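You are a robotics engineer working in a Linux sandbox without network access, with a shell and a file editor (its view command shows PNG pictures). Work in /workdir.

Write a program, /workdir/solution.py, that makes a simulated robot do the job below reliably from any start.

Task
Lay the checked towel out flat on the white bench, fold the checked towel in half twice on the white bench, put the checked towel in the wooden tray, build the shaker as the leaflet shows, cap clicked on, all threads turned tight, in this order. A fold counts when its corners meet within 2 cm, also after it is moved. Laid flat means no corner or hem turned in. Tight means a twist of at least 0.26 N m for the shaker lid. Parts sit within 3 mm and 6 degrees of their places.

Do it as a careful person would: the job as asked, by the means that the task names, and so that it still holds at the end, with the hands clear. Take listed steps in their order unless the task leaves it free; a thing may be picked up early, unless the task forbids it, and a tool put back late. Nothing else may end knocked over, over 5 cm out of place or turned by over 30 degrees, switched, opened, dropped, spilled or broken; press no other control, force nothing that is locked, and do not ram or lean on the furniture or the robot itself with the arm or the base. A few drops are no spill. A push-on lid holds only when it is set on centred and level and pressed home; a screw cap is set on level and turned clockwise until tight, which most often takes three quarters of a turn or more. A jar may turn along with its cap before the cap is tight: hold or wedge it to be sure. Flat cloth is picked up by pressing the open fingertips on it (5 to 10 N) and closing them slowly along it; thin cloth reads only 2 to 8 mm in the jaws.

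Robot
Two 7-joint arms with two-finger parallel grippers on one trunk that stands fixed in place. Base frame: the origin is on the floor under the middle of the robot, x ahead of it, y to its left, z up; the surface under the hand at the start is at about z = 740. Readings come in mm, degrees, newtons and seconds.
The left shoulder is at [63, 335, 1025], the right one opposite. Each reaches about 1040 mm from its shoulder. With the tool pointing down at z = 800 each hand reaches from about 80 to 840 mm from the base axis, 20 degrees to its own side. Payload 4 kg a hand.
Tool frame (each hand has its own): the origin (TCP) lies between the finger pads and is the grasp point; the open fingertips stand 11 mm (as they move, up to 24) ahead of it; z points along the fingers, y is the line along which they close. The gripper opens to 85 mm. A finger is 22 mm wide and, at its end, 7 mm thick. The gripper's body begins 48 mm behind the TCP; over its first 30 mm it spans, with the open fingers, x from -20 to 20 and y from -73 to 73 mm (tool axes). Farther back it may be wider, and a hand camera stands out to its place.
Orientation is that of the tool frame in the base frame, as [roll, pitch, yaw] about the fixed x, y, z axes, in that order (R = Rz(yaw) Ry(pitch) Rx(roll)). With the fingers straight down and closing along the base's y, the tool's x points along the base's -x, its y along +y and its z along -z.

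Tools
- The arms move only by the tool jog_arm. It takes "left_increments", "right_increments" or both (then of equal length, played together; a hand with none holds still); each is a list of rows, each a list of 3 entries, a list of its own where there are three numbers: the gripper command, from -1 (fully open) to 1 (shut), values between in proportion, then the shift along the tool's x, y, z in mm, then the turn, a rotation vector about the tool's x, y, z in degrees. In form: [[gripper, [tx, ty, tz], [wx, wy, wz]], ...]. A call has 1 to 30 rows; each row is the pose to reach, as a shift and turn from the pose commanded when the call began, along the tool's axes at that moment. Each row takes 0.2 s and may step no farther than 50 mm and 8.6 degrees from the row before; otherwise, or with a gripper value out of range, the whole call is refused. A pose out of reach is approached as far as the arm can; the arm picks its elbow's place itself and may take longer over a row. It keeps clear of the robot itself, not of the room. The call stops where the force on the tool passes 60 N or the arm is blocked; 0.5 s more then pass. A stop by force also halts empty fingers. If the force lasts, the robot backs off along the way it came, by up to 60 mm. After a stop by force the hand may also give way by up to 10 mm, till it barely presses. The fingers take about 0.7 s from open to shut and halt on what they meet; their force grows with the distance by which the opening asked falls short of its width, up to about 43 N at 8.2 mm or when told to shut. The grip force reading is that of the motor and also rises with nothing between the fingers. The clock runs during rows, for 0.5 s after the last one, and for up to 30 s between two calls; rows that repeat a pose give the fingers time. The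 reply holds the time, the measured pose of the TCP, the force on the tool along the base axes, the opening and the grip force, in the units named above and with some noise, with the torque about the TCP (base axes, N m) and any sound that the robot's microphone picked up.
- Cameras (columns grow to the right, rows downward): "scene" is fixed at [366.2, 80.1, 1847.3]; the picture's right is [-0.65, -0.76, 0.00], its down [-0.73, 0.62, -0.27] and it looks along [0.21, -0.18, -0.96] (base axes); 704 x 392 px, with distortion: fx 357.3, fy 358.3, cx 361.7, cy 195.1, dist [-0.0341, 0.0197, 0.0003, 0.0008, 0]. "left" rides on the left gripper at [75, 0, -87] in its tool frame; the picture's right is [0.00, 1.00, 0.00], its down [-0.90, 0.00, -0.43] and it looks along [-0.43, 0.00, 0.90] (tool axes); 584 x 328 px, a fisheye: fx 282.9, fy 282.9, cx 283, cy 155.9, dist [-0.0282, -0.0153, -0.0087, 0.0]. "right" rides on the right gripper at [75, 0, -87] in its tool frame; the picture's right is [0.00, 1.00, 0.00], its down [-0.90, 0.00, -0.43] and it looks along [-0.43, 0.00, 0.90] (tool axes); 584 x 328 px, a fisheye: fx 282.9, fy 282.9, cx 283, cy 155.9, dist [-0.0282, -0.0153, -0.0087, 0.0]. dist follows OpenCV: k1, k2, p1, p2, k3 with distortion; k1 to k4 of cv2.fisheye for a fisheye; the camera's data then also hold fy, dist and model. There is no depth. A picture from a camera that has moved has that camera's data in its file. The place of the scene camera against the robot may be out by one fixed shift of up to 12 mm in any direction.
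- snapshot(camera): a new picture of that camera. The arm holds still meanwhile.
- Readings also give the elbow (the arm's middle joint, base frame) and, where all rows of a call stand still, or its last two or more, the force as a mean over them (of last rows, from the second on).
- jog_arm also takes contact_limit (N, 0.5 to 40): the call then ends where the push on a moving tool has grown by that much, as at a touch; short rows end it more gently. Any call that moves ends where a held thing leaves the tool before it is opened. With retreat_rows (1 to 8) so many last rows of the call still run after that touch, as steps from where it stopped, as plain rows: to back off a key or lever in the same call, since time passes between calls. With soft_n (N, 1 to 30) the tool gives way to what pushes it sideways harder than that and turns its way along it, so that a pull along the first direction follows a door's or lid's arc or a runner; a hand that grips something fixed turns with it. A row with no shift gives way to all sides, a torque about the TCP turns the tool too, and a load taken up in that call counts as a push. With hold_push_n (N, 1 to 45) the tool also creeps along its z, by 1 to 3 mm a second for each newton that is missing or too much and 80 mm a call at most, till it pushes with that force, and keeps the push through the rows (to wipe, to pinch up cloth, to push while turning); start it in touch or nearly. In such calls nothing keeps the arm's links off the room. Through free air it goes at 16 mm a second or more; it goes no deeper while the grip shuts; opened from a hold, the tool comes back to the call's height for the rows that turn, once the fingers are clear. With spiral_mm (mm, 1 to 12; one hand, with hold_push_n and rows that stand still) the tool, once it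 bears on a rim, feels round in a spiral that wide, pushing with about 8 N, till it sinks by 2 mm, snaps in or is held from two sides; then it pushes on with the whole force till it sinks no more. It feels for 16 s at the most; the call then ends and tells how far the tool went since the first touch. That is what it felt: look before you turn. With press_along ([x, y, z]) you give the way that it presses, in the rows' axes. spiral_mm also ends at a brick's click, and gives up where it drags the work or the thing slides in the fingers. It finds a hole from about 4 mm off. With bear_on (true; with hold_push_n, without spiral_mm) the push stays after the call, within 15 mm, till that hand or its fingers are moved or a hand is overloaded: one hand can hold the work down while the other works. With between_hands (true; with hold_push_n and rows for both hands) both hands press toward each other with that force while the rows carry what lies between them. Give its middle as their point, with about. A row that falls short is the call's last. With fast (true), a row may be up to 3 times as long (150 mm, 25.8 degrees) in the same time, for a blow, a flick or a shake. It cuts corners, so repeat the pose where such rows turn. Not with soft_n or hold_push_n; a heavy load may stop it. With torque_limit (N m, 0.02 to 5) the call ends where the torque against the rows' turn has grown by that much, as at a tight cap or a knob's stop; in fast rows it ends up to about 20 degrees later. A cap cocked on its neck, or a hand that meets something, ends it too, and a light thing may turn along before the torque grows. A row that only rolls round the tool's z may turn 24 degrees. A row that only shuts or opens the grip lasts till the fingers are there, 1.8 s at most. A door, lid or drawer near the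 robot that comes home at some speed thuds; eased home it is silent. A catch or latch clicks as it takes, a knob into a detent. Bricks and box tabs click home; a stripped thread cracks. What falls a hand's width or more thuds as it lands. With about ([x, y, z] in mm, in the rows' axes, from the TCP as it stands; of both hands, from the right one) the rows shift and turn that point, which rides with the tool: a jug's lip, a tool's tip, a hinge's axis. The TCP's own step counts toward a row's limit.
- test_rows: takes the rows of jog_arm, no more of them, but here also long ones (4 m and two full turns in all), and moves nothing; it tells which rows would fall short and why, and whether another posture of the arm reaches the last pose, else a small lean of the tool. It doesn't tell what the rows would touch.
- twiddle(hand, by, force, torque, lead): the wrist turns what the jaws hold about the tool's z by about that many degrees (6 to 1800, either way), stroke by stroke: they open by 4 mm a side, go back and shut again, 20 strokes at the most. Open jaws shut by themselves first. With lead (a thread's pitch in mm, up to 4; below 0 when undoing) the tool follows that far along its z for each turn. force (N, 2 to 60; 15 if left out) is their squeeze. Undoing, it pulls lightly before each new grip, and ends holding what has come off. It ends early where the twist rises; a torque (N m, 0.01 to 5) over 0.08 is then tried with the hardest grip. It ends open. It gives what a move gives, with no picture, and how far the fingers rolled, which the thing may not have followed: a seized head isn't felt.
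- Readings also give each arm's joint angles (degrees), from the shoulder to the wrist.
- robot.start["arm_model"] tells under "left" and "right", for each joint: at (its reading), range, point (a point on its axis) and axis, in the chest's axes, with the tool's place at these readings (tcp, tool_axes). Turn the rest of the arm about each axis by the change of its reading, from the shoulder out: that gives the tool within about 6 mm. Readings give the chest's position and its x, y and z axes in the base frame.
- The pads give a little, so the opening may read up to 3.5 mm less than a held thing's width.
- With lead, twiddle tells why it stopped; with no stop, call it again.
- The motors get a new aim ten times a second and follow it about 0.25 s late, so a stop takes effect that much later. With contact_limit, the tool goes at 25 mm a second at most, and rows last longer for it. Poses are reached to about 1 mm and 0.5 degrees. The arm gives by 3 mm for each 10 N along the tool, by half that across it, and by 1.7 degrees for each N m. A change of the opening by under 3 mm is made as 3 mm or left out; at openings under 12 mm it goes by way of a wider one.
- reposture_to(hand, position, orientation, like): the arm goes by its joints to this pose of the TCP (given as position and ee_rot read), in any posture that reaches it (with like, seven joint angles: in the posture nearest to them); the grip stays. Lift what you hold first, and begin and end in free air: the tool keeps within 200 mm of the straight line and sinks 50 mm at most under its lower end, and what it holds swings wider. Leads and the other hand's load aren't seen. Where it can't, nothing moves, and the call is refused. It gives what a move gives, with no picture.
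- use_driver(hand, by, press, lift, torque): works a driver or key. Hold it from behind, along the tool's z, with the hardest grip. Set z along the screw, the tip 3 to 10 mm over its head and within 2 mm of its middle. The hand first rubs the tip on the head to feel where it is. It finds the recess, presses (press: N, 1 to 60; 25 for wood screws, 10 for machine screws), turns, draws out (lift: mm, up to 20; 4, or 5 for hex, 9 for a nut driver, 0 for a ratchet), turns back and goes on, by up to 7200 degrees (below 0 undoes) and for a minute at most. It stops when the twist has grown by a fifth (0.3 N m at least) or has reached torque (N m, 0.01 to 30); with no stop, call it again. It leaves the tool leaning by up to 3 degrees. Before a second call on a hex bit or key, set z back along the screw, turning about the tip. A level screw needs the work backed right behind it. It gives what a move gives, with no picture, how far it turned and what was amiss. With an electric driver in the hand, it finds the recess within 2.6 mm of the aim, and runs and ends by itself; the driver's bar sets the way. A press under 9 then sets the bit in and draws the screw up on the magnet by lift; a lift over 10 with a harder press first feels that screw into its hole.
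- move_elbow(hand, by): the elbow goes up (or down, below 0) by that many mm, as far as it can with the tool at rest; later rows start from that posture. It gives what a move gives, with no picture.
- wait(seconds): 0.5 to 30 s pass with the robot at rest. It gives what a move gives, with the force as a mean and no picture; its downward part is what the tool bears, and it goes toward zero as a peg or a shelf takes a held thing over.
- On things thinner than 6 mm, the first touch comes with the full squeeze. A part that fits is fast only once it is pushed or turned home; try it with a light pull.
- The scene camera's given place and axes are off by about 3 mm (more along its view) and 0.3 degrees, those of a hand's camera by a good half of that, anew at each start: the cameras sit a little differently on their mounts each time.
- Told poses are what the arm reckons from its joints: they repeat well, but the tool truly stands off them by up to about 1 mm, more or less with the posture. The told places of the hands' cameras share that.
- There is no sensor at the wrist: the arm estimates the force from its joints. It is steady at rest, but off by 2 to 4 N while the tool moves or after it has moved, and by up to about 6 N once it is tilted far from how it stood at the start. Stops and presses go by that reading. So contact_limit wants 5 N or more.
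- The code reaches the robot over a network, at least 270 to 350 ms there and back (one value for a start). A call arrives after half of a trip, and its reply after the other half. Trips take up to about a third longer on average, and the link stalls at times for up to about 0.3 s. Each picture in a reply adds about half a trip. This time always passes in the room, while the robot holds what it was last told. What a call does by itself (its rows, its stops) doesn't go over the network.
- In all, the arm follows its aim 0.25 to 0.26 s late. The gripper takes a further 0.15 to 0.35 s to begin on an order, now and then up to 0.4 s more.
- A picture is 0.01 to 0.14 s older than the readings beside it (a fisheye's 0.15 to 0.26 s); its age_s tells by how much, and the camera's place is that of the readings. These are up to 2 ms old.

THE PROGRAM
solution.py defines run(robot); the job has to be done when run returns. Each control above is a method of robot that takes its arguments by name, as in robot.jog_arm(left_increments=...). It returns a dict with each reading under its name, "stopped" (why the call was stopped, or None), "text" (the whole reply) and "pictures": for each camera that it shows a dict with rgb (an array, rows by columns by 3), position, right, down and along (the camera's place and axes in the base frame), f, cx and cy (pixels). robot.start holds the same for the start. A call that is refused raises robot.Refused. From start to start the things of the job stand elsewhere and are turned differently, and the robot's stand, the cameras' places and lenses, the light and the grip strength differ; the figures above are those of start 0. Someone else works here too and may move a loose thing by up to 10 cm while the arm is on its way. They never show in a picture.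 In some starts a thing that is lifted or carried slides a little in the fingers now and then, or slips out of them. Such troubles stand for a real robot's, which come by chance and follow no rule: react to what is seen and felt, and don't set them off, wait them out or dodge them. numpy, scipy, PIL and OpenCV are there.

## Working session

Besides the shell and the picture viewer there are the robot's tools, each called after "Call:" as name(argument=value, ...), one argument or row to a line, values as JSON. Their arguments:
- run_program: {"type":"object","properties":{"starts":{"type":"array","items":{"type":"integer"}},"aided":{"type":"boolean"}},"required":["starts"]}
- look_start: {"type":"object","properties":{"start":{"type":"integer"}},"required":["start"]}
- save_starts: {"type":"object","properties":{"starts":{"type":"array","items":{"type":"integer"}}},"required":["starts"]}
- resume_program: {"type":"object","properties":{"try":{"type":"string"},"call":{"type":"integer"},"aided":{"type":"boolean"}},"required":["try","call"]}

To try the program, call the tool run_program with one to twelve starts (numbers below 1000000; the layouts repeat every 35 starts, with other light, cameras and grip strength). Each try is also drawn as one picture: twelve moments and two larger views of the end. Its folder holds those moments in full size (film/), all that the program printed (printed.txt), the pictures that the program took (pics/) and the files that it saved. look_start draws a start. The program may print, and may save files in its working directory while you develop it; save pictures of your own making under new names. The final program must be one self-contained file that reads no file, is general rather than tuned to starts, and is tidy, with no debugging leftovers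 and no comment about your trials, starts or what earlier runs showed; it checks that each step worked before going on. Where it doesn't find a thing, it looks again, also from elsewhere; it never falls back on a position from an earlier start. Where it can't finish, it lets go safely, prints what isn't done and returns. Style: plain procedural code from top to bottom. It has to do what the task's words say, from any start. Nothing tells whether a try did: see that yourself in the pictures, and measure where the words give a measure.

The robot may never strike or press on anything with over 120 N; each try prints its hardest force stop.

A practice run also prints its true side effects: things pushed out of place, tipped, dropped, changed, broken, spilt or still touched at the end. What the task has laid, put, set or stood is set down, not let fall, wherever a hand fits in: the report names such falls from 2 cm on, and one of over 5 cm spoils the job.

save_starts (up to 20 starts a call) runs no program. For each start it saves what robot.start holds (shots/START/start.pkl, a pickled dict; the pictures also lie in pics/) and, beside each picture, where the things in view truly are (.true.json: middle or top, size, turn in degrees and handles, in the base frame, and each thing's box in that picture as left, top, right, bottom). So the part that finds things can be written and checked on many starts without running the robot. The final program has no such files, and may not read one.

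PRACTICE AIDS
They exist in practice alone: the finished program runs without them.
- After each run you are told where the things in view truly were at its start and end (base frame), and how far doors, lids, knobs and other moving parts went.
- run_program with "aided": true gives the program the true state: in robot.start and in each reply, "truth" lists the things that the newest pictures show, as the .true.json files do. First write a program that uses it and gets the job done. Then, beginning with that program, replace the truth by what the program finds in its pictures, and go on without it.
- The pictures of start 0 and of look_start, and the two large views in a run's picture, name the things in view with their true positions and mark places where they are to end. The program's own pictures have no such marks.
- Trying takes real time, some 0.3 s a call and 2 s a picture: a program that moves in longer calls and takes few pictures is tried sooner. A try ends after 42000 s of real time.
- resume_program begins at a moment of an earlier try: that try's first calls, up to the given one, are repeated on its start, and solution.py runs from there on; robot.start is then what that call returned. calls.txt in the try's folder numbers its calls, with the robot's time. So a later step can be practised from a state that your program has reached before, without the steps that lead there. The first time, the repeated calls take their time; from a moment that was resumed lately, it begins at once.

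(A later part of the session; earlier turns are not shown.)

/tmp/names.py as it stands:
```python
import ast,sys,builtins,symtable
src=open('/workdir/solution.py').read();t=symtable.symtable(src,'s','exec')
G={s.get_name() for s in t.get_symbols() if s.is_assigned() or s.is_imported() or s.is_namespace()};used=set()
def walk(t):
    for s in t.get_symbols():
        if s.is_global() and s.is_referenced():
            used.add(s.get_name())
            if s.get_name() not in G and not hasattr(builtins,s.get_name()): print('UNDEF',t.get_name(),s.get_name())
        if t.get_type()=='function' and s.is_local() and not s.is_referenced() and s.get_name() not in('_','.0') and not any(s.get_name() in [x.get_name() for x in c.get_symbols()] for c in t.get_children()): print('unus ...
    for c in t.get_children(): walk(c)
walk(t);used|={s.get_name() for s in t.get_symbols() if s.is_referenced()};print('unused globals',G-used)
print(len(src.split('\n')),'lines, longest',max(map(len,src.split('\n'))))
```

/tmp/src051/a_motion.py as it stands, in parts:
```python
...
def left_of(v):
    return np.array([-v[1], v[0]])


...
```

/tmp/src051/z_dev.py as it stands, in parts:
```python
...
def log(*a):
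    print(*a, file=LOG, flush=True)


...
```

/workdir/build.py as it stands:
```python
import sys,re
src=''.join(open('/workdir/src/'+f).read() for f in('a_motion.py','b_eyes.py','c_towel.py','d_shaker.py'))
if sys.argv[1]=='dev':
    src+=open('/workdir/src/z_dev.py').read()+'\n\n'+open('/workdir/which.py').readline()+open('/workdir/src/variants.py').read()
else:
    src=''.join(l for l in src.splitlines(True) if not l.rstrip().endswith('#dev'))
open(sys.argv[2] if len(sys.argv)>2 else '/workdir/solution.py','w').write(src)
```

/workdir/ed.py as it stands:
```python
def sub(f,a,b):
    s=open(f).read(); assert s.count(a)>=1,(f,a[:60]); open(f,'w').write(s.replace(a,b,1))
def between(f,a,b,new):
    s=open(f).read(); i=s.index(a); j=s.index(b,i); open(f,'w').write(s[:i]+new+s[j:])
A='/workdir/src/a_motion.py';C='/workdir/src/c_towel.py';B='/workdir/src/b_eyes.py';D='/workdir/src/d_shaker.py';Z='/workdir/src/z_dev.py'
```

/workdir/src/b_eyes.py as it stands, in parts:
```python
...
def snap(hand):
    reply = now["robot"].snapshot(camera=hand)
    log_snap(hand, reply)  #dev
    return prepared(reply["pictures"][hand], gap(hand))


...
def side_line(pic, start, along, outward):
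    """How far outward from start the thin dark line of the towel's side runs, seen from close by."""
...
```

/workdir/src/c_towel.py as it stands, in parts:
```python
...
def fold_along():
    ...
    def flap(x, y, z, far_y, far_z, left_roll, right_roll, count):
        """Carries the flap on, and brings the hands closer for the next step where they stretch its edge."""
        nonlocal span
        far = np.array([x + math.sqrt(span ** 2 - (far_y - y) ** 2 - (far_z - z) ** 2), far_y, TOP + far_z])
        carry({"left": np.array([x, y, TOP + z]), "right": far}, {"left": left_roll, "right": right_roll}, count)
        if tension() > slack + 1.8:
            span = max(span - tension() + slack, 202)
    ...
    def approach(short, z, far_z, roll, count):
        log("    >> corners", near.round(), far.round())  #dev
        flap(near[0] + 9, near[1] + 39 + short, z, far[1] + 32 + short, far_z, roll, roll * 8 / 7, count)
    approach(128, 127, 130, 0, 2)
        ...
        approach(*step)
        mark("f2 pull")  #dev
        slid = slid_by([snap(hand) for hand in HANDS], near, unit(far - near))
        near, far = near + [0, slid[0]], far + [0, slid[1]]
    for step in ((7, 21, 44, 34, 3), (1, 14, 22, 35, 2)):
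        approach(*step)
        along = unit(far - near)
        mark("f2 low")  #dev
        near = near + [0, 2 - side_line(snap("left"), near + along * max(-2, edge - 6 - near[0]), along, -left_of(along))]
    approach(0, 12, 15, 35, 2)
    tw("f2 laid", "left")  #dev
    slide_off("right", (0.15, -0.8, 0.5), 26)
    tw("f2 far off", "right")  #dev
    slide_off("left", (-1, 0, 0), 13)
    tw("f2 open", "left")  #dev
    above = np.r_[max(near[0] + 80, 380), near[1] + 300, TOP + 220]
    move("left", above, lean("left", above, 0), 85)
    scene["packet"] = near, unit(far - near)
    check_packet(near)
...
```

```bash
cd /workdir && for s in 1123 1120 1130 1121 1125; do echo == $s; awk '/STEP the second fold/,/STEP putting/' runs/051_start$s/log.txt | grep -A200 'f2 top' | grep -v '   AT\|   LF\|   TR\|snap' | cut -c1-150 | grep -v ' r \[' ; done | head -190
```

```text
== 1123
   TW f2 top 101 [[412, 51, 905], [391, -121, 741], [389, -125, 742], [412, 40, 907]] 0.33 907.0
   TW f2 top 102 [[412, 51, 905], [391, -121, 741], [389, -125, 742], [412, 40, 907]] 0.33 907.0
    >> base [415.06090747 -94.54906449] [ 610.73776773 -108.10256268]
    >> corners [ 388. -125.] [ 612. -140.]
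103 t 239.8 l [396.3, 41.2, 890.7] [-180, 0, 0] F [-0.9, -1.8, 1.9] gap 2.4 33.5 q [58, 29, 25, 101, -15, 53, -27] el [176, 157, 1390] flap/carry 
    >> corners [ 388. -125.] [ 612. -140.]
104 t 241.4 l [396.7, 1.3, 863.6] [-167, 0, 0] F [0.6, -0.3, 3.5] gap 2.4 33.4 q [66, 41, 28, 87, -9, 64, -39] el [179, 78, 1340] flap/carry 
    >> corners [ 388. -125.] [ 612. -140.]
105 t 243.2 l [397.3, -44.6, 824.3] [-154, 0, 0] F [0.8, -0.9, 2.3] gap 2.4 33.8 q [70, 57, 28, 68, -7, 80, -46] el [189, 1, 1254] flap/carry 
   TW f2 pull 106 [[416, -39, 838], [391, -119, 741], [389, -124, 742], [412, -50, 835]] 0.26 861.0
   TW f2 pull 107 [[416, -39, 838], [391, -119, 741], [389, -124, 742], [412, -49, 835]] 0.26 861.0
    >> outer [[45.0, 1.0], [202.0, -2.0]]
    >> corners [ 388. -123.] [ 612. -143.]
108 t 245.8 l [397.0, -74.9, 796.0] [-149, 0, 0] F [1.0, -1.9, 1.2] gap 2.4 33.9 q [70, 66, 28, 54, -6, 89, -50] el [199, -30, 1194] flap/carry 
   TW f2 pull 109 [[415, -71, 811], [391, -119, 741], [389, -124, 742], [412, -81, 807]] 0.26 829.0
   TW f2 pull 110 [[415, -71, 811], [391, -119, 741], [389, -124, 742], [412, -81, 807]] 0.26 829.0
    >> outer [[44.0, -0.0], [202.0, -0.0]]
    >> corners [ 388. -123.] [ 612. -143.]
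111 t 248.1 l [396.8, -90.1, 780.3] [-146, 0, 0] F [2.5, -0.7, 1.6] gap 2.4 33.7 q [69, 71, 28, 45, -7, 95, -51] el [209, -41, 1156] flap/carry 
   TW f2 low 112 [[415, -88, 796], [391, -119, 741], [389, -124, 742], [411, -97, 791]] 0.26 800.0
    >> corners [ 388. -123.] [ 612. -143.]
113 t 250.0 l [396.8, -97.6, 774.4] [-145, 0, 0] F [0.7, -2.0, 2.2] gap 2.4 34.0 q [69, 74, 28, 40, -7, 98, -53] el [213, -46, 1138] flap/carry 
   TW f2 low 114 [[414, -95, 790], [390, -111, 741], [389, -116, 742], [411, -104, 784]] 0.25 790.0
    >> corners [ 388. -113.] [ 612. -143.]
115 t 251.9 l [397.2, -87.4, 772.4] [-145, 0, 0] F [-0.5, -2.3, 2.9] gap 2.4 33.6 q [69, 73, 28, 45, -6, 95, -52] el [208, -44, 1148] flap/carry 
   TW f2 laid 116 [[415, -86, 788], [391, -98, 741], [389, -102, 745], [412, -94, 782]] 0.25 788.0
   TW f2 far off 118 [[415, -87, 787], [391, -98, 741], [389, -102, 744], [412, -94, 782]] 0.25 789.0
119 t 260.4 l [351.8, -82.1, 826.3] [-145, 0, 0] F [0.3, -0.3, 0.7] gap 13.6 0.1 q [75, 64, 29, 54, -6, 95, -53] el [167, -36, 1204] fold_along/slide_
   TW f2 open 120 [[392, -110, 743], [389, -98, 741], [387, -102, 742], [400, -116, 744]] 0.26 768.0
121 t 263.3 l [467.5, 186.5, 960.5] [-180, 0, 0] F [-2.2, 0.3, 1.9] gap 85.3 0.0 q [40, 23, 29, 97, -12, 64, -8] el [191, 228, 1412] dev_run/fold_alon
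   TW packet 123 [[392, -110, 743], [389, -98, 741], [387, -102, 742], [400, -116, 744]] 0.26 768.0
    >> packet [4 4 4 4 4 0 0 0]
    >> STEP putting the towel in the tray 266.1
== 1120
   TW f2 top 80 [[358, 41, 909], [349, -125, 741], [347, -128, 742], [360, 40, 909]] 0.31 909.0
   TW f2 top 81 [[358, 41, 909], [349, -125, 741], [347, -128, 742], [360, 40, 909]] 0.31 909.0
    >> base [371.45037244 -99.33038291] [ 569.85842581 -101.89416874]
    >> corners [ 346. -131.] [ 572. -134.]
82 t 188.3 l [355.4, 35.4, 891.2] [180, 0, 0] F [0.5, 1.4, -0.1] gap 2.4 32.0 q [65, 26, 28, 106, -16, 51, -30] el [146, 160, 1400] flap/carry 
    >> corners [ 346. -131.] [ 572. -134.]
83 t 190.0 l [354.2, -5.5, 862.9] [-167, 0, 0] F [-0.5, 0.8, 2.3] gap 2.4 31.9 q [72, 40, 30, 92, -10, 63, -41] el [148, 74, 1347] flap/carry 
    >> corners [ 346. -131.] [ 572. -134.]
84 t 191.8 l [355.7, -50.4, 824.6] [-154, 0, 0] F [-0.4, 0.0, 2.1] gap 2.4 31.7 q [75, 55, 30, 72, -9, 78, -48] el [158, -2, 1264] flap/carry 
   TW f2 pull 85 [[366, -57, 839], [348, -119, 741], [347, -123, 742], [368, -58, 838]] 0.27 861.0
   TW f2 pull 86 [[366, -57, 839], [348, -119, 741], [347, -123, 742], [368, -58, 838]] 0.27 861.0
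    >> outer [[45.0, 2.0], [205.0, -6.0]]
    >> corners [ 346. -126.] [ 572. -141.]
87 t 194.5 l [354.8, -77.5, 796.3] [-149, 0, 0] F [-1.6, 0.5, 1.1] gap 2.4 31.8 q [75, 64, 29, 61, -9, 86, -52] el [165, -33, 1210] flap/carry 
   TW f2 pull 88 [[365, -85, 810], [348, -119, 741], [347, -123, 742], [367, -86, 809]] 0.26 831.0
   TW f2 pull 89 [[365, -86, 810], [348, -119, 741], [347, -123, 742], [367, -86, 809]] 0.26 831.0
    >> outer [[44.0, -0.0], [204.0, -1.0]]
    >> corners [ 346. -126.] [ 572. -143.]
90 t 197.1 l [354.7, -94.0, 781.5] [-146, 0, 0] F [-0.9, 1.7, 1.4] gap 2.4 31.2 q [74, 69, 29, 51, -9, 93, -54] el [174, -48, 1171] flap/carry 
   TW f2 low 91 [[365, -102, 794], [348, -119, 741], [347, -123, 742], [367, -102, 793]] 0.26 802.0
    >> corners [ 346. -124.] [ 572. -143.]
92 t 199.0 l [355.7, -97.2, 773.2] [-146, 0, 0] F [-2.0, 1.1, 1.9] gap 2.4 31.6 q [74, 71, 29, 49, -9, 93, -54] el [178, -50, 1160] flap/carry 
   TW f2 low 93 [[366, -106, 786], [347, -114, 741], [346, -118, 742], [368, -106, 785]] 0.26 788.0
    >> corners [ 346. -118.] [ 572. -143.]
94 t 201.0 l [354.2, -93.4, 771.6] [-145, 0, 0] F [-1.3, 0.3, 1.6] gap 2.4 32.2 q [74, 71, 29, 50, -8, 93, -54] el [174, -52, 1160] flap/carry 
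   TW f2 laid 95 [[365, -102, 785], [347, -112, 741], [346, -116, 742], [367, -103, 784]] 0.26 787.0
   TW f2 far off 97 [[365, -102, 785], [347, -112, 741], [346, -116, 742], [367, -102, 784]] 0.27 786.0
98 t 209.9 l [310.0, -87.8, 826.4] [-145, 0, 0] F [-1.9, 0.6, 2.3] gap 13.2 0.1 q [79, 63, 30, 58, -8, 94, -56] el [135, -40, 1211] fold_along/slide_o
   TW f2 open 99 [[352, -116, 746], [347, -112, 741], [346, -116, 743], [357, -122, 746]] 0.27 769.0
100 t 213.7 l [425.8, 180.0, 958.7] [-180, 0, 0] F [0.1, 1.0, 0.8] gap 84.9 0.0 q [47, 18, 33, 104, -11, 61, -10] el [157, 234, 1423] dev_run/fold_alo
   TW packet 102 [[352, -116, 746], [347, -112, 741], [346, -116, 743], [357, -122, 746]] 0.27 769.0
    >> packet [4 4 4 4 4 0 0 0]
    >> STEP putting the towel in the tray 215.9
== 1130
   TW f2 top 94 [[295, 44, 907], [280, -115, 741], [279, -118, 743], [295, 43, 905]] 0.33 907.0
   TW f2 top 95 [[295, 44, 907], [280, -115, 741], [279, -118, 743], [295, 43, 905]] 0.33 907.0
    >> base [307.0509568  -85.33203391] [ 503.30624318 -106.26606149]
    >> corners [ 279. -114.] [ 503. -138.]
96 t 224.5 l [288.7, 52.6, 890.4] [180, 0, 0] F [0.5, 0.6, -0.6] gap 2.4 42.8 q [4, 38, -70, 114, -137, -59, 85] el [317, 323, 1358] flap/carry 
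    >> corners [ 279. -114.] [ 503. -138.]
97 t 226.2 l [288.1, 10.9, 863.3] [-167, 0, 0] F [0.2, 1.3, 1.7] gap 2.4 42.6 q [24, 47, -60, 100, -136, -74, 80] el [342, 213, 1315] flap/carry 
    >> corners [ 279. -114.] [ 503. -138.]
98 t 228.0 l [287.0, -34.1, 823.7] [-154, 0, 0] F [-0.5, -2.2, -0.5] gap 2.4 42.7 q [40, 59, -51, 82, -135, -88, 81] el [342, 106, 1243] flap/carry 
   TW f2 pull 99 [[288, -39, 835], [280, -114, 741], [279, -117, 743], [288, -39, 833]] 0.27 858.0
   TW f2 pull 100 [[288, -39, 836], [280, -114, 741], [279, -117, 743], [288, -39, 833]] 0.27 858.0
    >> outer [[45.0, -1.0], [203.0, -3.0]]
    >> corners [ 279. -114.] [ 503. -142.]
101 t 230.7 l [287.2, -65.1, 796.4] [-149, 0, 0] F [-1.3, -0.2, -0.6] gap 2.4 42.7 q [46, 67, -48, 70, -134, -94, 83] el [330, 57, 1196] flap/carry 
   TW f2 pull 102 [[289, -71, 808], [280, -114, 741], [279, -117, 743], [289, -71, 805]] 0.27 829.0
   TW f2 pull 103 [[289, -72, 808], [280, -114, 741], [279, -117, 743], [289, -71, 806]] 0.27 829.0
    >> outer [[44.0, 0.0], [203.0, -1.0]]
    >> corners [ 279. -114.] [ 503. -143.]
104 t 233.2 l [288.3, -81.4, 781.5] [-146, 0, 0] F [-1.5, -2.9, 1.4] gap 2.4 42.5 q [50, 71, -46, 62, -134, -99, 85] el [319, 30, 1166] flap/carry 
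   TW f2 low 105 [[289, -88, 792], [280, -114, 741], [279, -117, 743], [289, -88, 790]] 0.26 800.0
    >> corners [ 279. -114.] [ 503. -143.]
106 t 235.1 l [288.1, -87.0, 773.1] [-145, 0, 0] F [-2.9, -0.2, 0.1] gap 2.4 42.7 q [52, 72, -46, 60, -134, -100, 86] el [315, 22, 1156] flap/carry 
   TW f2 low 107 [[289, -94, 784], [279, -106, 741], [278, -109, 743], [289, -94, 782]] 0.26 786.0
    >> corners [ 279. -106.] [ 503. -143.]
108 t 237.0 l [287.7, -81.1, 772.0] [-145, 0, 0] F [0.3, -2.3, -0.3] gap 2.4 43.5 q [51, 72, -46, 62, -134, -99, 85] el [319, 26, 1159] flap/carry 
   TW f2 laid 109 [[289, -88, 783], [279, -103, 741], [278, -106, 743], [289, -88, 781]] 0.27 785.0
   TW f2 far off 111 [[288, -88, 783], [279, -103, 741], [278, -106, 743], [289, -87, 780]] 0.27 783.0
112 t 245.8 l [243.1, -76.3, 826.3] [-145, 0, 0] F [-0.8, -2.7, -0.9] gap 13.2 0.0 q [52, 66, -49, 67, -138, -101, 80] el [302, 33, 1199] fold_along/s
   TW f2 open 113 [[279, -97, 749], [279, -103, 741], [278, -106, 743], [280, -104, 746]] 0.28 766.0
114 t 248.6 l [379.2, 194.3, 961.3] [180, 0, 0] F [-1.4, -2.3, -1.9] gap 85.2 0.0 q [-32, 33, -82, 110, -144, -68, 118] el [244, 458, 1381] dev_run/fo
   TW packet 116 [[279, -97, 749], [279, -103, 741], [278, -106, 743], [280, -104, 746]] 0.28 766.0
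    >> packet [4 4 4 4 4 0 0 0]
    >> STEP putting the towel in the tray 250.8
== 1121
   TW f2 top 93 [[402, 40, 909], [381, -116, 741], [380, -120, 743], [401, 39, 909]] 0.33 909.0
   TW f2 top 94 [[402, 40, 909], [381, -116, 741], [380, -120, 743], [401, 39, 909]] 0.33 909.0
    >> base [402.56840551 -88.74867699] [ 601.74650809 -108.93656951]
    >> corners [ 374. -118.] [ 602. -141.]
95 t 220.3 l [383.5, 48.7, 891.6] [-180, 0, 0] F [0.2, -1.2, -0.4] gap 2.4 34.6 q [58, 28, 24, 104, -14, 52, -27] el [169, 166, 1397] flap/carry 
    >> corners [ 374. -118.] [ 602. -141.]
96 t 221.9 l [383.5, 7.2, 863.4] [-167, 0, 0] F [0.7, 0.0, 2.1] gap 2.4 34.9 q [67, 40, 27, 90, -8, 63, -40] el [171, 83, 1347] flap/carry 
    >> corners [ 374. -118.] [ 602. -141.]
97 t 223.8 l [383.3, -37.5, 823.6] [-154, 0, 0] F [0.2, -1.1, 1.3] gap 2.4 35.3 q [71, 55, 28, 72, -6, 78, -47] el [180, 6, 1264] flap/carry 
   TW f2 pull 98 [[390, -44, 838], [381, -118, 741], [379, -122, 743], [390, -44, 837]] 0.28 859.0
   TW f2 pull 99 [[390, -44, 838], [381, -118, 741], [379, -122, 743], [390, -44, 837]] 0.28 859.0
    >> outer [[44.0, -2.0], [205.0, -1.0]]
    >> corners [ 374. -120.] [ 602. -142.]
100 t 226.4 l [383.1, -71.1, 796.8] [-149, 0, 0] F [1.7, 0.5, 0.1] gap 2.4 35.3 q [71, 64, 27, 57, -6, 87, -51] el [191, -28, 1204] flap/carry 
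   TW f2 pull 101 [[390, -79, 810], [381, -118, 741], [379, -122, 743], [389, -79, 808]] 0.27 828.0
   TW f2 pull 102 [[390, -79, 810], [381, -118, 741], [379, -122, 743], [389, -79, 809]] 0.27 828.0
    >> outer [[45.0, -0.0], [205.0, -0.0]]
    >> corners [ 374. -121.] [ 602. -142.]
103 t 228.9 l [383.5, -88.1, 780.2] [-146, 0, 0] F [1.1, -1.2, 1.4] gap 2.4 35.1 q [70, 70, 27, 49, -6, 92, -53] el [198, -41, 1167] flap/carry 
   TW f2 low 104 [[390, -97, 794], [381, -118, 741], [379, -122, 743], [390, -97, 792]] 0.26 800.0
    >> corners [ 374. -121.] [ 602. -142.]
105 t 230.8 l [384.2, -95.2, 774.2] [-145, 0, 0] F [0.6, 0.4, 1.2] gap 2.4 35.1 q [70, 73, 27, 44, -6, 96, -54] el [204, -46, 1147] flap/carry 
   TW f2 low 106 [[391, -104, 787], [380, -116, 741], [378, -120, 743], [390, -104, 785]] 0.27 787.0
    >> corners [ 374. -118.] [ 602. -142.]
107 t 232.7 l [382.8, -92.3, 771.5] [-145, 0, 0] F [1.7, -1.3, 0.9] gap 2.4 34.8 q [70, 72, 27, 45, -6, 95, -53] el [202, -46, 1149] flap/carry 
   TW f2 laid 108 [[390, -101, 784], [380, -114, 741], [378, -118, 743], [389, -101, 783]] 0.27 784.0
   TW f2 far off 110 [[390, -101, 784], [380, -114, 741], [378, -118, 743], [389, -101, 783]] 0.27 784.0
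111 t 241.4 l [337.7, -87.5, 826.2] [-145, 0, 0] F [1.7, 0.4, 0.7] gap 13.2 0.1 q [76, 64, 28, 54, -7, 95, -54] el [161, -37, 1204] fold_along/slide_o
   TW f2 open 112 [[381, -114, 748], [379, -114, 741], [378, -118, 743], [381, -120, 744]] 0.27 770.0
113 t 244.3 l [455.5, 181.5, 960.3] [-180, 0, 0] F [-0.8, -1.8, -1.6] gap 85.2 0.0 q [42, 21, 29, 99, -12, 62, -8] el [180, 231, 1416] dev_run/fold_al
   TW packet 115 [[381, -114, 748], [379, -114, 741], [378, -118, 743], [381, -120, 744]] 0.27 770.0
    >> packet [4 4 4 4 4 0 0 0]
    >> STEP putting the towel in the tray 246.3
== 1125
   TW f2 top 93 [[396, -7, 906], [393, -176, 741], [391, -180, 743], [395, -8, 908]] 0.32 908.0
   TW f2 top 94 [[396, -7, 906], [393, -176, 741], [391, -180, 743], [395, -8, 908]] 0.32 908.0
    >> base [ 411.46385111 -145.35602271] [ 612.20304846 -156.4805671 ]
    >> corners [ 385. -176.] [ 613. -189.]
95 t 235.4 l [393.1, -9.4, 891.4] [180, 0, 0] F [2.0, 1.0, 1.4] gap 2.3 37.8 q [63, 33, 26, 95, -17, 56, -30] el [171, 128, 1377] flap/carry 
    >> corners [ 385. -176.] [ 613. -189.]
96 t 237.8 l [393.9, -49.0, 863.8] [-167, 0, 0] F [2.0, 1.1, 0.5] gap 2.3 37.6 q [69, 46, 28, 78, -12, 70, -41] el [177, 50, 1317] flap/carry 
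    >> corners [ 385. -176.] [ 613. -189.]
97 t 240.4 l [394.4, -96.6, 823.3] [-154, 0, 0] F [3.4, 0.1, 0.3] gap 2.3 37.3 q [70, 62, 29, 54, -10, 88, -49] el [193, -20, 1218] flap/carry 
   TW f2 pull 98 [[395, -102, 835], [393, -176, 741], [390, -180, 743], [394, -103, 836]] 0.26 859.0
   TW f2 pull 99 [[395, -102, 835], [393, -176, 741], [390, -180, 743], [394, -103, 836]] 0.26 859.0
    >> outer [[45.0, -1.0], [186.0, 0.0]]
    >> corners [ 385. -177.] [ 613. -188.]
100 t 243.0 l [393.6, -127.6, 797.0] [-149, 0, 0] F [1.5, 0.9, -0.3] gap 2.3 37.7 q [69, 73, 29, 36, -10, 100, -53] el [210, -44, 1146] flap/carry 
   TW f2 pull 101 [[394, -134, 808], [393, -176, 741], [390, -180, 743], [393, -135, 808]] 0.26 828.0
   TW f2 pull 102 [[394, -135, 808], [393, -176, 741], [390, -180, 743], [393, -136, 808]] 0.26 828.0
    >> outer [[45.0, -0.0], [207.0, -1.0]]
    >> corners [ 385. -177.] [ 613. -189.]
103 t 245.4 l [394.1, -144.8, 780.8] [-146, 0, 0] F [3.0, 2.9, -0.2] gap 2.3 37.6 q [66, 83, 29, 15, -10, 113, -56] el [237, -49, 1073] flap/carry 
   TW f2 low 104 [[394, -152, 791], [393, -176, 741], [390, -180, 743], [393, -153, 792]] 0.26 800.0
    >> corners [ 385. -175.] [ 613. -189.]
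105 t 247.4 l [392.3, -148.3, 773.4] [-147, -1, 0] F [3.9, 2.2, 1.1] gap 2.3 38.3 q [67, 82, 29, 19, -10, 109, -57] el [229, -51, 1081] flap/carry 
   TW f2 low 106 [[393, -155, 785], [392, -171, 741], [390, -175, 743], [392, -156, 785]] 0.26 786.0
    >> corners [ 385. -172.] [ 613. -189.]
107 t 249.3 l [394.2, -146.6, 772.3] [-146, -1, 0] F [1.4, 0.8, 0.4] gap 2.3 37.5 q [66, 83, 29, 17, -10, 111, -57] el [232, -51, 1074] flap/carry 
   TW f2 laid 108 [[395, -154, 783], [392, -169, 741], [390, -173, 743], [394, -155, 783]] 0.26 785.0
   TW f2 far off 110 [[395, -154, 783], [392, -169, 741], [390, -173, 742], [394, -155, 783]] 0.27 783.0
111 t 258.0 l [348.6, -140.9, 825.6] [-146, -1, 0] F [1.3, 2.4, 0.1] gap 13.3 0.1 q [73, 72, 28, 34, -8, 106, -57] el [183, -52, 1153] fold_along/slid
   TW f2 open 112 [[388, -167, 752], [392, -169, 741], [389, -173, 743], [386, -175, 744]] 0.27 767.0
113 t 261.1 l [465.3, 127.3, 961.7] [180, 0, 0] F [0.3, 1.2, 0.2] gap 85.2 0.0 q [47, 25, 30, 93, -14, 66, -13] el [190, 200, 1403] dev_run/fold_along
   TW packet 115 [[388, -167, 752], [392, -169, 741], [389, -173, 743], [386, -175, 744]] 0.27 767.0
    >> packet [4 4 4 4 4 0 0 0]
    >> STEP putting the towel in the tray 263.2
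```

```bash
cd /workdir && cat > /tmp/r1.py <<'EOF'
import sys,re,glob,json,numpy as np
rows=[]
for n in sys.argv[1].split(','):
  for d in sorted(glob.glob(f'/workdir/runs/{int(n):03d}_start*')):
    try: t=open(d+'/log.txt').read()
    except: continue
    def tw(tag): return [np.array(json.loads(m)) for m in re.findall(r'TW '+tag+r' \d+ (\[\[.*?\]\])',t)]
    low,laid,op,end=tw('f2 low'),tw('f2 laid'),tw('f2 open'),tw('end')
    if len(low)<2 or not op: continue
    hands=[np.array(json.loads(m)) for m in re.findall(r' l (\[.*?\]) .*flap/carry',t)][-3:]
    def lowers(c):
        k=np.argsort(c[:,2])[:2]; return k
    k=lowers(low[0]); up=[i for i in range(4) if i not in k]
    B=lambda c:c[k].mean(0); U=lambda c:c[up].mean(0)
    mx=lambda c:max(np.linalg.norm(c[i]-c[j]) for i in range(4) for j in range(i))
    e=mx(end[-1]) if end else -1
    r=[B(low[1])[1]-B(low[0])[1], hands[2][1]-hands[1][1], B(laid[0])[1]-B(low[1])[1], *(U(laid[0])-B(laid[0]))[:2], *(U(op[0])-B(op[0]))[:2], mx(op[0]), e, hands[2][2]]
    rows.append(r)
    if len(sys.argv)>2: print(d[-13:],np.round(r).astype(int))
a=np.array(rows); np.set_printoptions(linewidth=150,suppress=True,precision=1)
print('drag14 corr drag12 laidx laidy openx openy mxopen mxend z')
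print(len(a),a.mean(0),a.std(0),sep='\n'); print(np.percentile(a,[2,10,50,90,98],axis=0))
EOF
python3 /tmp/r1.py 44,45,46,47,48,49,51 v | tail -100
```

```text
044_start1087 [  6   6   6   6  15  -2  -6  13  10 774]
044_start1088 [  8   8   9   8  13  -3   0  20  24 772]
044_start1094 [  2   2   3  14  14   7  -5  14   9 772]
044_start1098 [  0  -2   0   7  15  -2   0  10  12 773]
044_start1101 [  2   0   0   2  18  -4   1   8  11 772]
044_start1103 [  0  -3   0   9  16   7   0  13  17 771]
044_start1104 [  2   0   0   8  14   2  -2   7   7 771]
044_start1107 [  7   4   6   8   9  -2  -4  16  17 772]
044_start1114 [  1   0   0   7  18   2   2  11  10 772]
044_start1115 [  0   2   4  11  12   5  -7  14  10 772]
044_start1119 [  0  -3   0  22  12   6  -6  16  14 772]
ns/046_start0 [  2   1   0  14  18  -2   2  18  18 774]
s/046_start14 [  2   2   4  19  10   7  -6  14  11 771]
s/046_start17 [  0  -2   0   9  14   0  -3   9  13 772]
ns/046_start2 [  3   0   0   8  20  -2   2   7   5 774]
s/046_start20 [  0  -2   0   8  18   2   4  13  10 772]
s/046_start22 [  6   5   2   7  20   0   4  11  10 773]
s/046_start23 [  1  -1   0  10  18   2  -3  11   6 773]
s/046_start27 [ -2  -4  -3  90  69  79  62 199 243 772]
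s/046_start28 [  7   3   5  10  14  -1   0   8   9 772]
ns/046_start3 [  0   0   0   8  14   0  -3  10   9 771]
s/046_start33 [  0  -2   0   3  20  -2   4  10   8 773]
ns/046_start9 [  2  -1  -1   7  14   1  -6  13  12 773]
ns/047_start1 [ -7  -7  -5  12  20   2   2   7   8 772]
s/047_start10 [  1   2   3  16  11  10  -9  18  14 772]
s/047_start11 [  6   3   4  10  18   1   1  11  13 772]
s/047_start12 [  4   4   4  12  14   0  -2   6   8 773]
s/047_start13 [ -1  -2  -2  16  24   3 -10  35  29 773]
s/047_start27 [  0  -1  -1  22  16   6  -4  14  20 772]
s/047_start30 [  0  -1   0  10  16   6   2  14  10 772]
ns/047_start4 [  0  -1   0  12  14   4  -6  11   9 773]
ns/047_start5 [  6   6   8  12  12   8   2  26  26 772]
ns/047_start6 [  3   2   4   8  17   0   2  11  14 771]
ns/047_start7 [  1   1   2  14  11   2  -6  10   9 772]
ns/047_start8 [  0  -1   0  12  14   4  -2  14   9 772]
ns/048_start0 [  1   0   0  10  18   4   2  13  13 772]
ns/048_start1 [ -2  -3  -2  14  14   1  -4   9   8 773]
s/048_start12 [  0  17  17  12  16  -3   2   6   7 772]
s/048_start13 [  8   7   8  14  12   2  -3  10  12 772]
s/048_start18 [  5   2   3   8  16   2  -1   6  10 773]
s/048_start20 [  0   0   0   5  19  -2   5  13  15 772]
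s/048_start24 [  2   4   6  26  12   6 -10  17  16 773]
s/048_start34 [  0  -1   1   7  20  -2   6  15  13 772]
ns/048_start6 [  0   1   0   2  22  -4   8  14  13 772]
ns/048_start8 [  0  -1   0  14  16   2   0  12  10 772]
ns/048_start9 [  6   4   5   6  15   0  -2   7   8 773]
051_start1120 [  5   4   2  20  12   8  -5  15  12 772]
051_start1121 [  2   3   2  10  15   2  -1   7   8 772]
051_start1122 [  0   0   0  10  23   1   2   9   9 774]
051_start1123 [  8  10  14  24  10   8 -13  21  24 772]
051_start1124 [ -2  -2   0  12  14   4  -4  12   8 772]
051_start1125 [  5   2   2   4  16  -4   0  12  12 772]
051_start1126 [ -2  -3   0  12  10   5 -10  17  10 772]
051_start1127 [ -3  -4  -1   6  14   1  -4  14  13 772]
051_start1128 [  0  -1   0  10  14   2  -2   7   7 772]
051_start1129 [  0   0   0   9  23   3   4  14  11 772]
051_start1130 [  8   6   3  10  16   1   4  11  10 772]
051_start1131 [  2   0   0   9  16   2  -4  11   8 772]
drag14 corr drag12 laidx laidy openx openy mxopen mxend z
58
[  1.8   1.    1.9  12.2  16.5   3.3  -0.5  15.8  15.9 772.2]
[ 3.2  3.8  3.7 11.5  7.7 10.6  9.4 24.8 30.5  0.7]
[[ -2.9  -3.6  -2.9   2.6   9.6  -3.5 -10.4   6.4   6.2 771.3]
 [ -1.1  -3.   -1.    6.2  11.3  -2.1  -6.7   7.2   7.7 771.5]
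 [  1.    0.    0.   10.   15.    2.   -1.2  12.   10.5 772.1]
 [  6.7   5.8   6.5  19.2  20.2   7.    4.   18.   18.6 773.2]
 [  8.4   9.8  12.9  25.2  23.4   9.3   7.7  33.5  28.4 774.1]]
```

```bash
cd /workdir && for d in 044_start1088 047_start5 047_start13 044_start1107 048_start13 046_start0 047_start27; do echo == $d; grep 'TW f2 low\|TW f2 laid\|TW f2 open\|TW t pinched\|TW t laid\|TW end' runs/$d/log.txt | cut -c1-130 | awk '!s[$2 $3]++ || $3=="low"'; done; ls runs/051_start1123/pics | head -3; cat /tmp/g1.py
```

```text
== 044_start1088
   TW f2 low 109 [[422, -92, 794], [415, -123, 741], [411, -122, 742], [418, -92, 793]] 0.25 807.0
   TW f2 low 111 [[422, -99, 786], [414, -115, 742], [411, -113, 746], [418, -99, 785]] 0.25 790.0
   TW f2 laid 113 [[422, -92, 783], [413, -106, 741], [410, -104, 746], [418, -92, 783]] 0.25 788.0
   TW f2 open 117 [[406, -97, 754], [413, -107, 741], [409, -104, 742], [410, -114, 744]] 0.27 776.0
   TW t pinched 139 [[367, -110, 777], [373, -118, 754], [372, -118, 765], [373, -128, 766]] 0.26 777.0
   TW t laid 146 [[490, 131, 786], [490, 124, 762], [492, 124, 774], [493, 115, 776]] 0.25 786.0
   TW end 149 [[466, 131, 753], [482, 121, 747], [477, 123, 748], [478, 111, 749]] 0.27 775.0
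   TW end 279 [[466, 131, 753], [482, 121, 747], [477, 123, 748], [478, 111, 749]] 0.27 775.0
== 047_start5
   TW f2 low 200 [[419, -158, 789], [400, -161, 741], [414, -183, 741], [414, -148, 771]] 0.28 795.0
   TW f2 low 202 [[419, -156, 783], [400, -154, 741], [413, -177, 741], [414, -146, 765]] 0.28 789.0
   TW f2 laid 204 [[419, -150, 779], [398, -146, 741], [411, -169, 741], [415, -140, 761]] 0.28 784.0
   TW f2 open 208 [[412, -161, 743], [398, -145, 741], [410, -168, 741], [411, -149, 744]] 0.28 766.0
   TW t pinched 232 [[364, -164, 772], [376, -139, 753], [362, -171, 764], [364, -152, 770]] 0.27 774.0
   TW t laid 239 [[455, 91, 782], [462, 117, 762], [450, 84, 776], [454, 104, 781]] 0.26 782.0
   TW end 242 [[438, 91, 751], [425, 102, 747], [439, 80, 747], [438, 99, 751]] 0.27 773.0
== 047_start13
   TW f2 low 97 [[329, -87, 794], [310, -114, 741], [309, -114, 742], [323, -88, 793]] 0.25 807.0
   TW f2 low 99 [[330, -91, 786], [311, -115, 741], [310, -115, 743], [324, -92, 786]] 0.24 792.0
   TW f2 laid 101 [[329, -93, 785], [311, -117, 741], [310, -117, 743], [323, -94, 784]] 0.24 792.0
   TW f2 open 105 [[308, -111, 754], [311, -117, 741], [310, -116, 743], [319, -142, 743]] 0.27 784.0
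   TW t pinched 129 [[280, -109, 788], [267, -115, 765], [270, -115, 772], [273, -142, 767]] 0.26 788.0
   TW t laid 136 [[432, 145, 794], [413, 142, 771], [419, 140, 780], [420, 115, 778]] 0.24 794.0
   TW end 139 [[396, 141, 757], [398, 138, 747], [399, 139, 749], [406, 118, 766]] 0.26 794.0
== 044_start1107
   TW f2 low 119 [[367, -115, 794], [361, -138, 741], [357, -138, 743], [367, -116, 793]] 0.25 804.0
   TW f2 low 121 [[366, -119, 786], [360, -132, 741], [356, -130, 744], [365, -120, 786]] 0.25 792.0
   TW f2 laid 123 [[367, -115, 783], [360, -125, 741], [356, -124, 745], [366, -116, 783]] 0.25 788.0
   TW f2 open 127 [[354, -123, 753], [359, -125, 741], [356, -124, 742], [358, -135, 744]] 0.26 777.0
   TW t pinched 149 [[318, -132, 776], [324, -133, 763], [322, -133, 767], [323, -144, 769]] 0.26 777.0
   TW t laid 156 [[476, 120, 787], [479, 118, 774], [478, 119, 778], [479, 107, 780]] 0.26 787.0
   TW end 159 [[454, 122, 752], [461, 116, 747], [461, 118, 748], [461, 107, 750]] 0.27 773.0
   TW end 271 [[454, 122, 752], [461, 116, 747], [461, 118, 748], [461, 107, 750]] 0.27 773.0
== 048_start13
   TW f2 low 99 [[297, -109, 794], [288, -133, 741], [288, -134, 743], [299, -109, 793]] 0.26 799.0
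   TW f2 low 101 [[296, -112, 787], [286, -125, 741], [286, -125, 743], [297, -112, 786]] 0.27 789.0
   TW f2 laid 103 [[298, -105, 785], [285, -117, 741], [285, -117, 743], [299, -105, 784]] 0.26 788.0
   TW f2 open 107 [[284, -115, 746], [285, -116, 741], [284, -116, 743], [289, -123, 744]] 0.27 769.0
   TW t pinched 127 [[272, -117, 778], [274, -118, 770], [273, -117, 772], [275, -125, 772]] 0.25 778.0
   TW t laid 134 [[423, 153, 787], [423, 152, 779], [423, 154, 780], [424, 145, 780]] 0.25 787.0
   TW end 137 [[396, 156, 751], [399, 151, 747], [400, 154, 749], [401, 145, 750]] 0.27 779.0
== 046_start0
   TW f2 low 95 [[356, -93, 794], [344, -118, 741], [343, -118, 743], [355, -92, 792]] 0.25 800.0
   TW f2 low 97 [[356, -99, 790], [344, -118, 744], [342, -115, 747], [355, -99, 789]] 0.25 790.0
   TW f2 laid 99 [[357, -99, 787], [344, -117, 741], [342, -116, 742], [356, -98, 785]] 0.25 787.0
   TW f2 open 103 [[341, -107, 753], [344, -118, 741], [342, -116, 742], [341, -123, 744]] 0.28 769.0
   TW t pinched 123 [[317, -111, 776], [315, -116, 759], [319, -117, 769], [318, -126, 774]] 0.26 776.0
   TW t laid 130 [[492, 150, 787], [486, 143, 769], [495, 142, 780], [496, 135, 784]] 0.26 787.0
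   TW end 133 [[471, 143, 755], [476, 136, 747], [479, 137, 749], [480, 128, 750]] 0.27 778.0
== 047_start27
   TW f2 low 95 [[392, -51, 799], [367, -73, 741], [368, -76, 742], [389, -51, 797]] 0.27 808.0
   TW f2 low 97 [[390, -58, 792], [367, -73, 741], [368, -76, 742], [388, -58, 789]] 0.27 794.0
   TW f2 laid 99 [[391, -60, 790], [368, -74, 741], [369, -77, 742], [389, -59, 787]] 0.26 791.0
   TW f2 open 103 [[371, -76, 747], [368, -73, 741], [369, -76, 742], [379, -82, 743]] 0.27 770.0
   TW t pinched 125 [[376, -74, 774], [369, -72, 765], [370, -74, 766], [374, -81, 762]] 0.25 774.0
   TW t laid 132 [[565, 197, 780], [558, 199, 774], [559, 197, 775], [564, 190, 769]] 0.26 780.0
   TW end 135 [[551, 193, 753], [541, 194, 747], [544, 193, 748], [559, 187, 750]] 0.27 775.0
000_left.json
000_left.png
000_right.json
import sys;sys.path.insert(0,'/workdir')
from ov2 import *
n=int(sys.argv[1]);ims=[]
for spec in sys.argv[2].split(','):
    s,tag,k=spec.split(':')
    r=[r for r in runs(n) if st(r)==int(s)][0]
    d=[d for d in shots(r) if d['tag']==tag][int(k)]
    im=cv2.imread(d['f']);cv2.putText(im,spec,(2,14),0,.5,(255,0,255),1);ims.append(im)
sheet(ims,int(sys.argv[3]))
```

```bash
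cd /workdir && python3 - <<'EOF'
import sys; sys.path.insert(0,'/workdir')
from ed import *
sub(C,'''        near = near + [0, 2 - side_line(snap("left"), near + along * max(-2, edge - 6 - near[0]), along, -left_of(along))]
    approach(0, 12, 15, 35, 2)
''','''        pushed = 2 - side_line(snap("left"), near + along * max(-2, edge - 6 - near[0]), along, -left_of(along))
        near = near + [0, pushed]
    approach(1, 12 + 0.6 * np.clip(pushed, 0, 8), 15, 35, 2)
''')
sub(C,"flap(near[0] + 9, near[1] + 39 + short","flap(near[0] + 7.5, near[1] + 39 + short")
EOF
python3 build.py dev; python3 /tmp/names.py | grep -v unused; rm -rf /tmp/src052; cp -r src /tmp/src052
```

```text
UNDEF cap_trial CAPS
1939 lines, longest 5734
```

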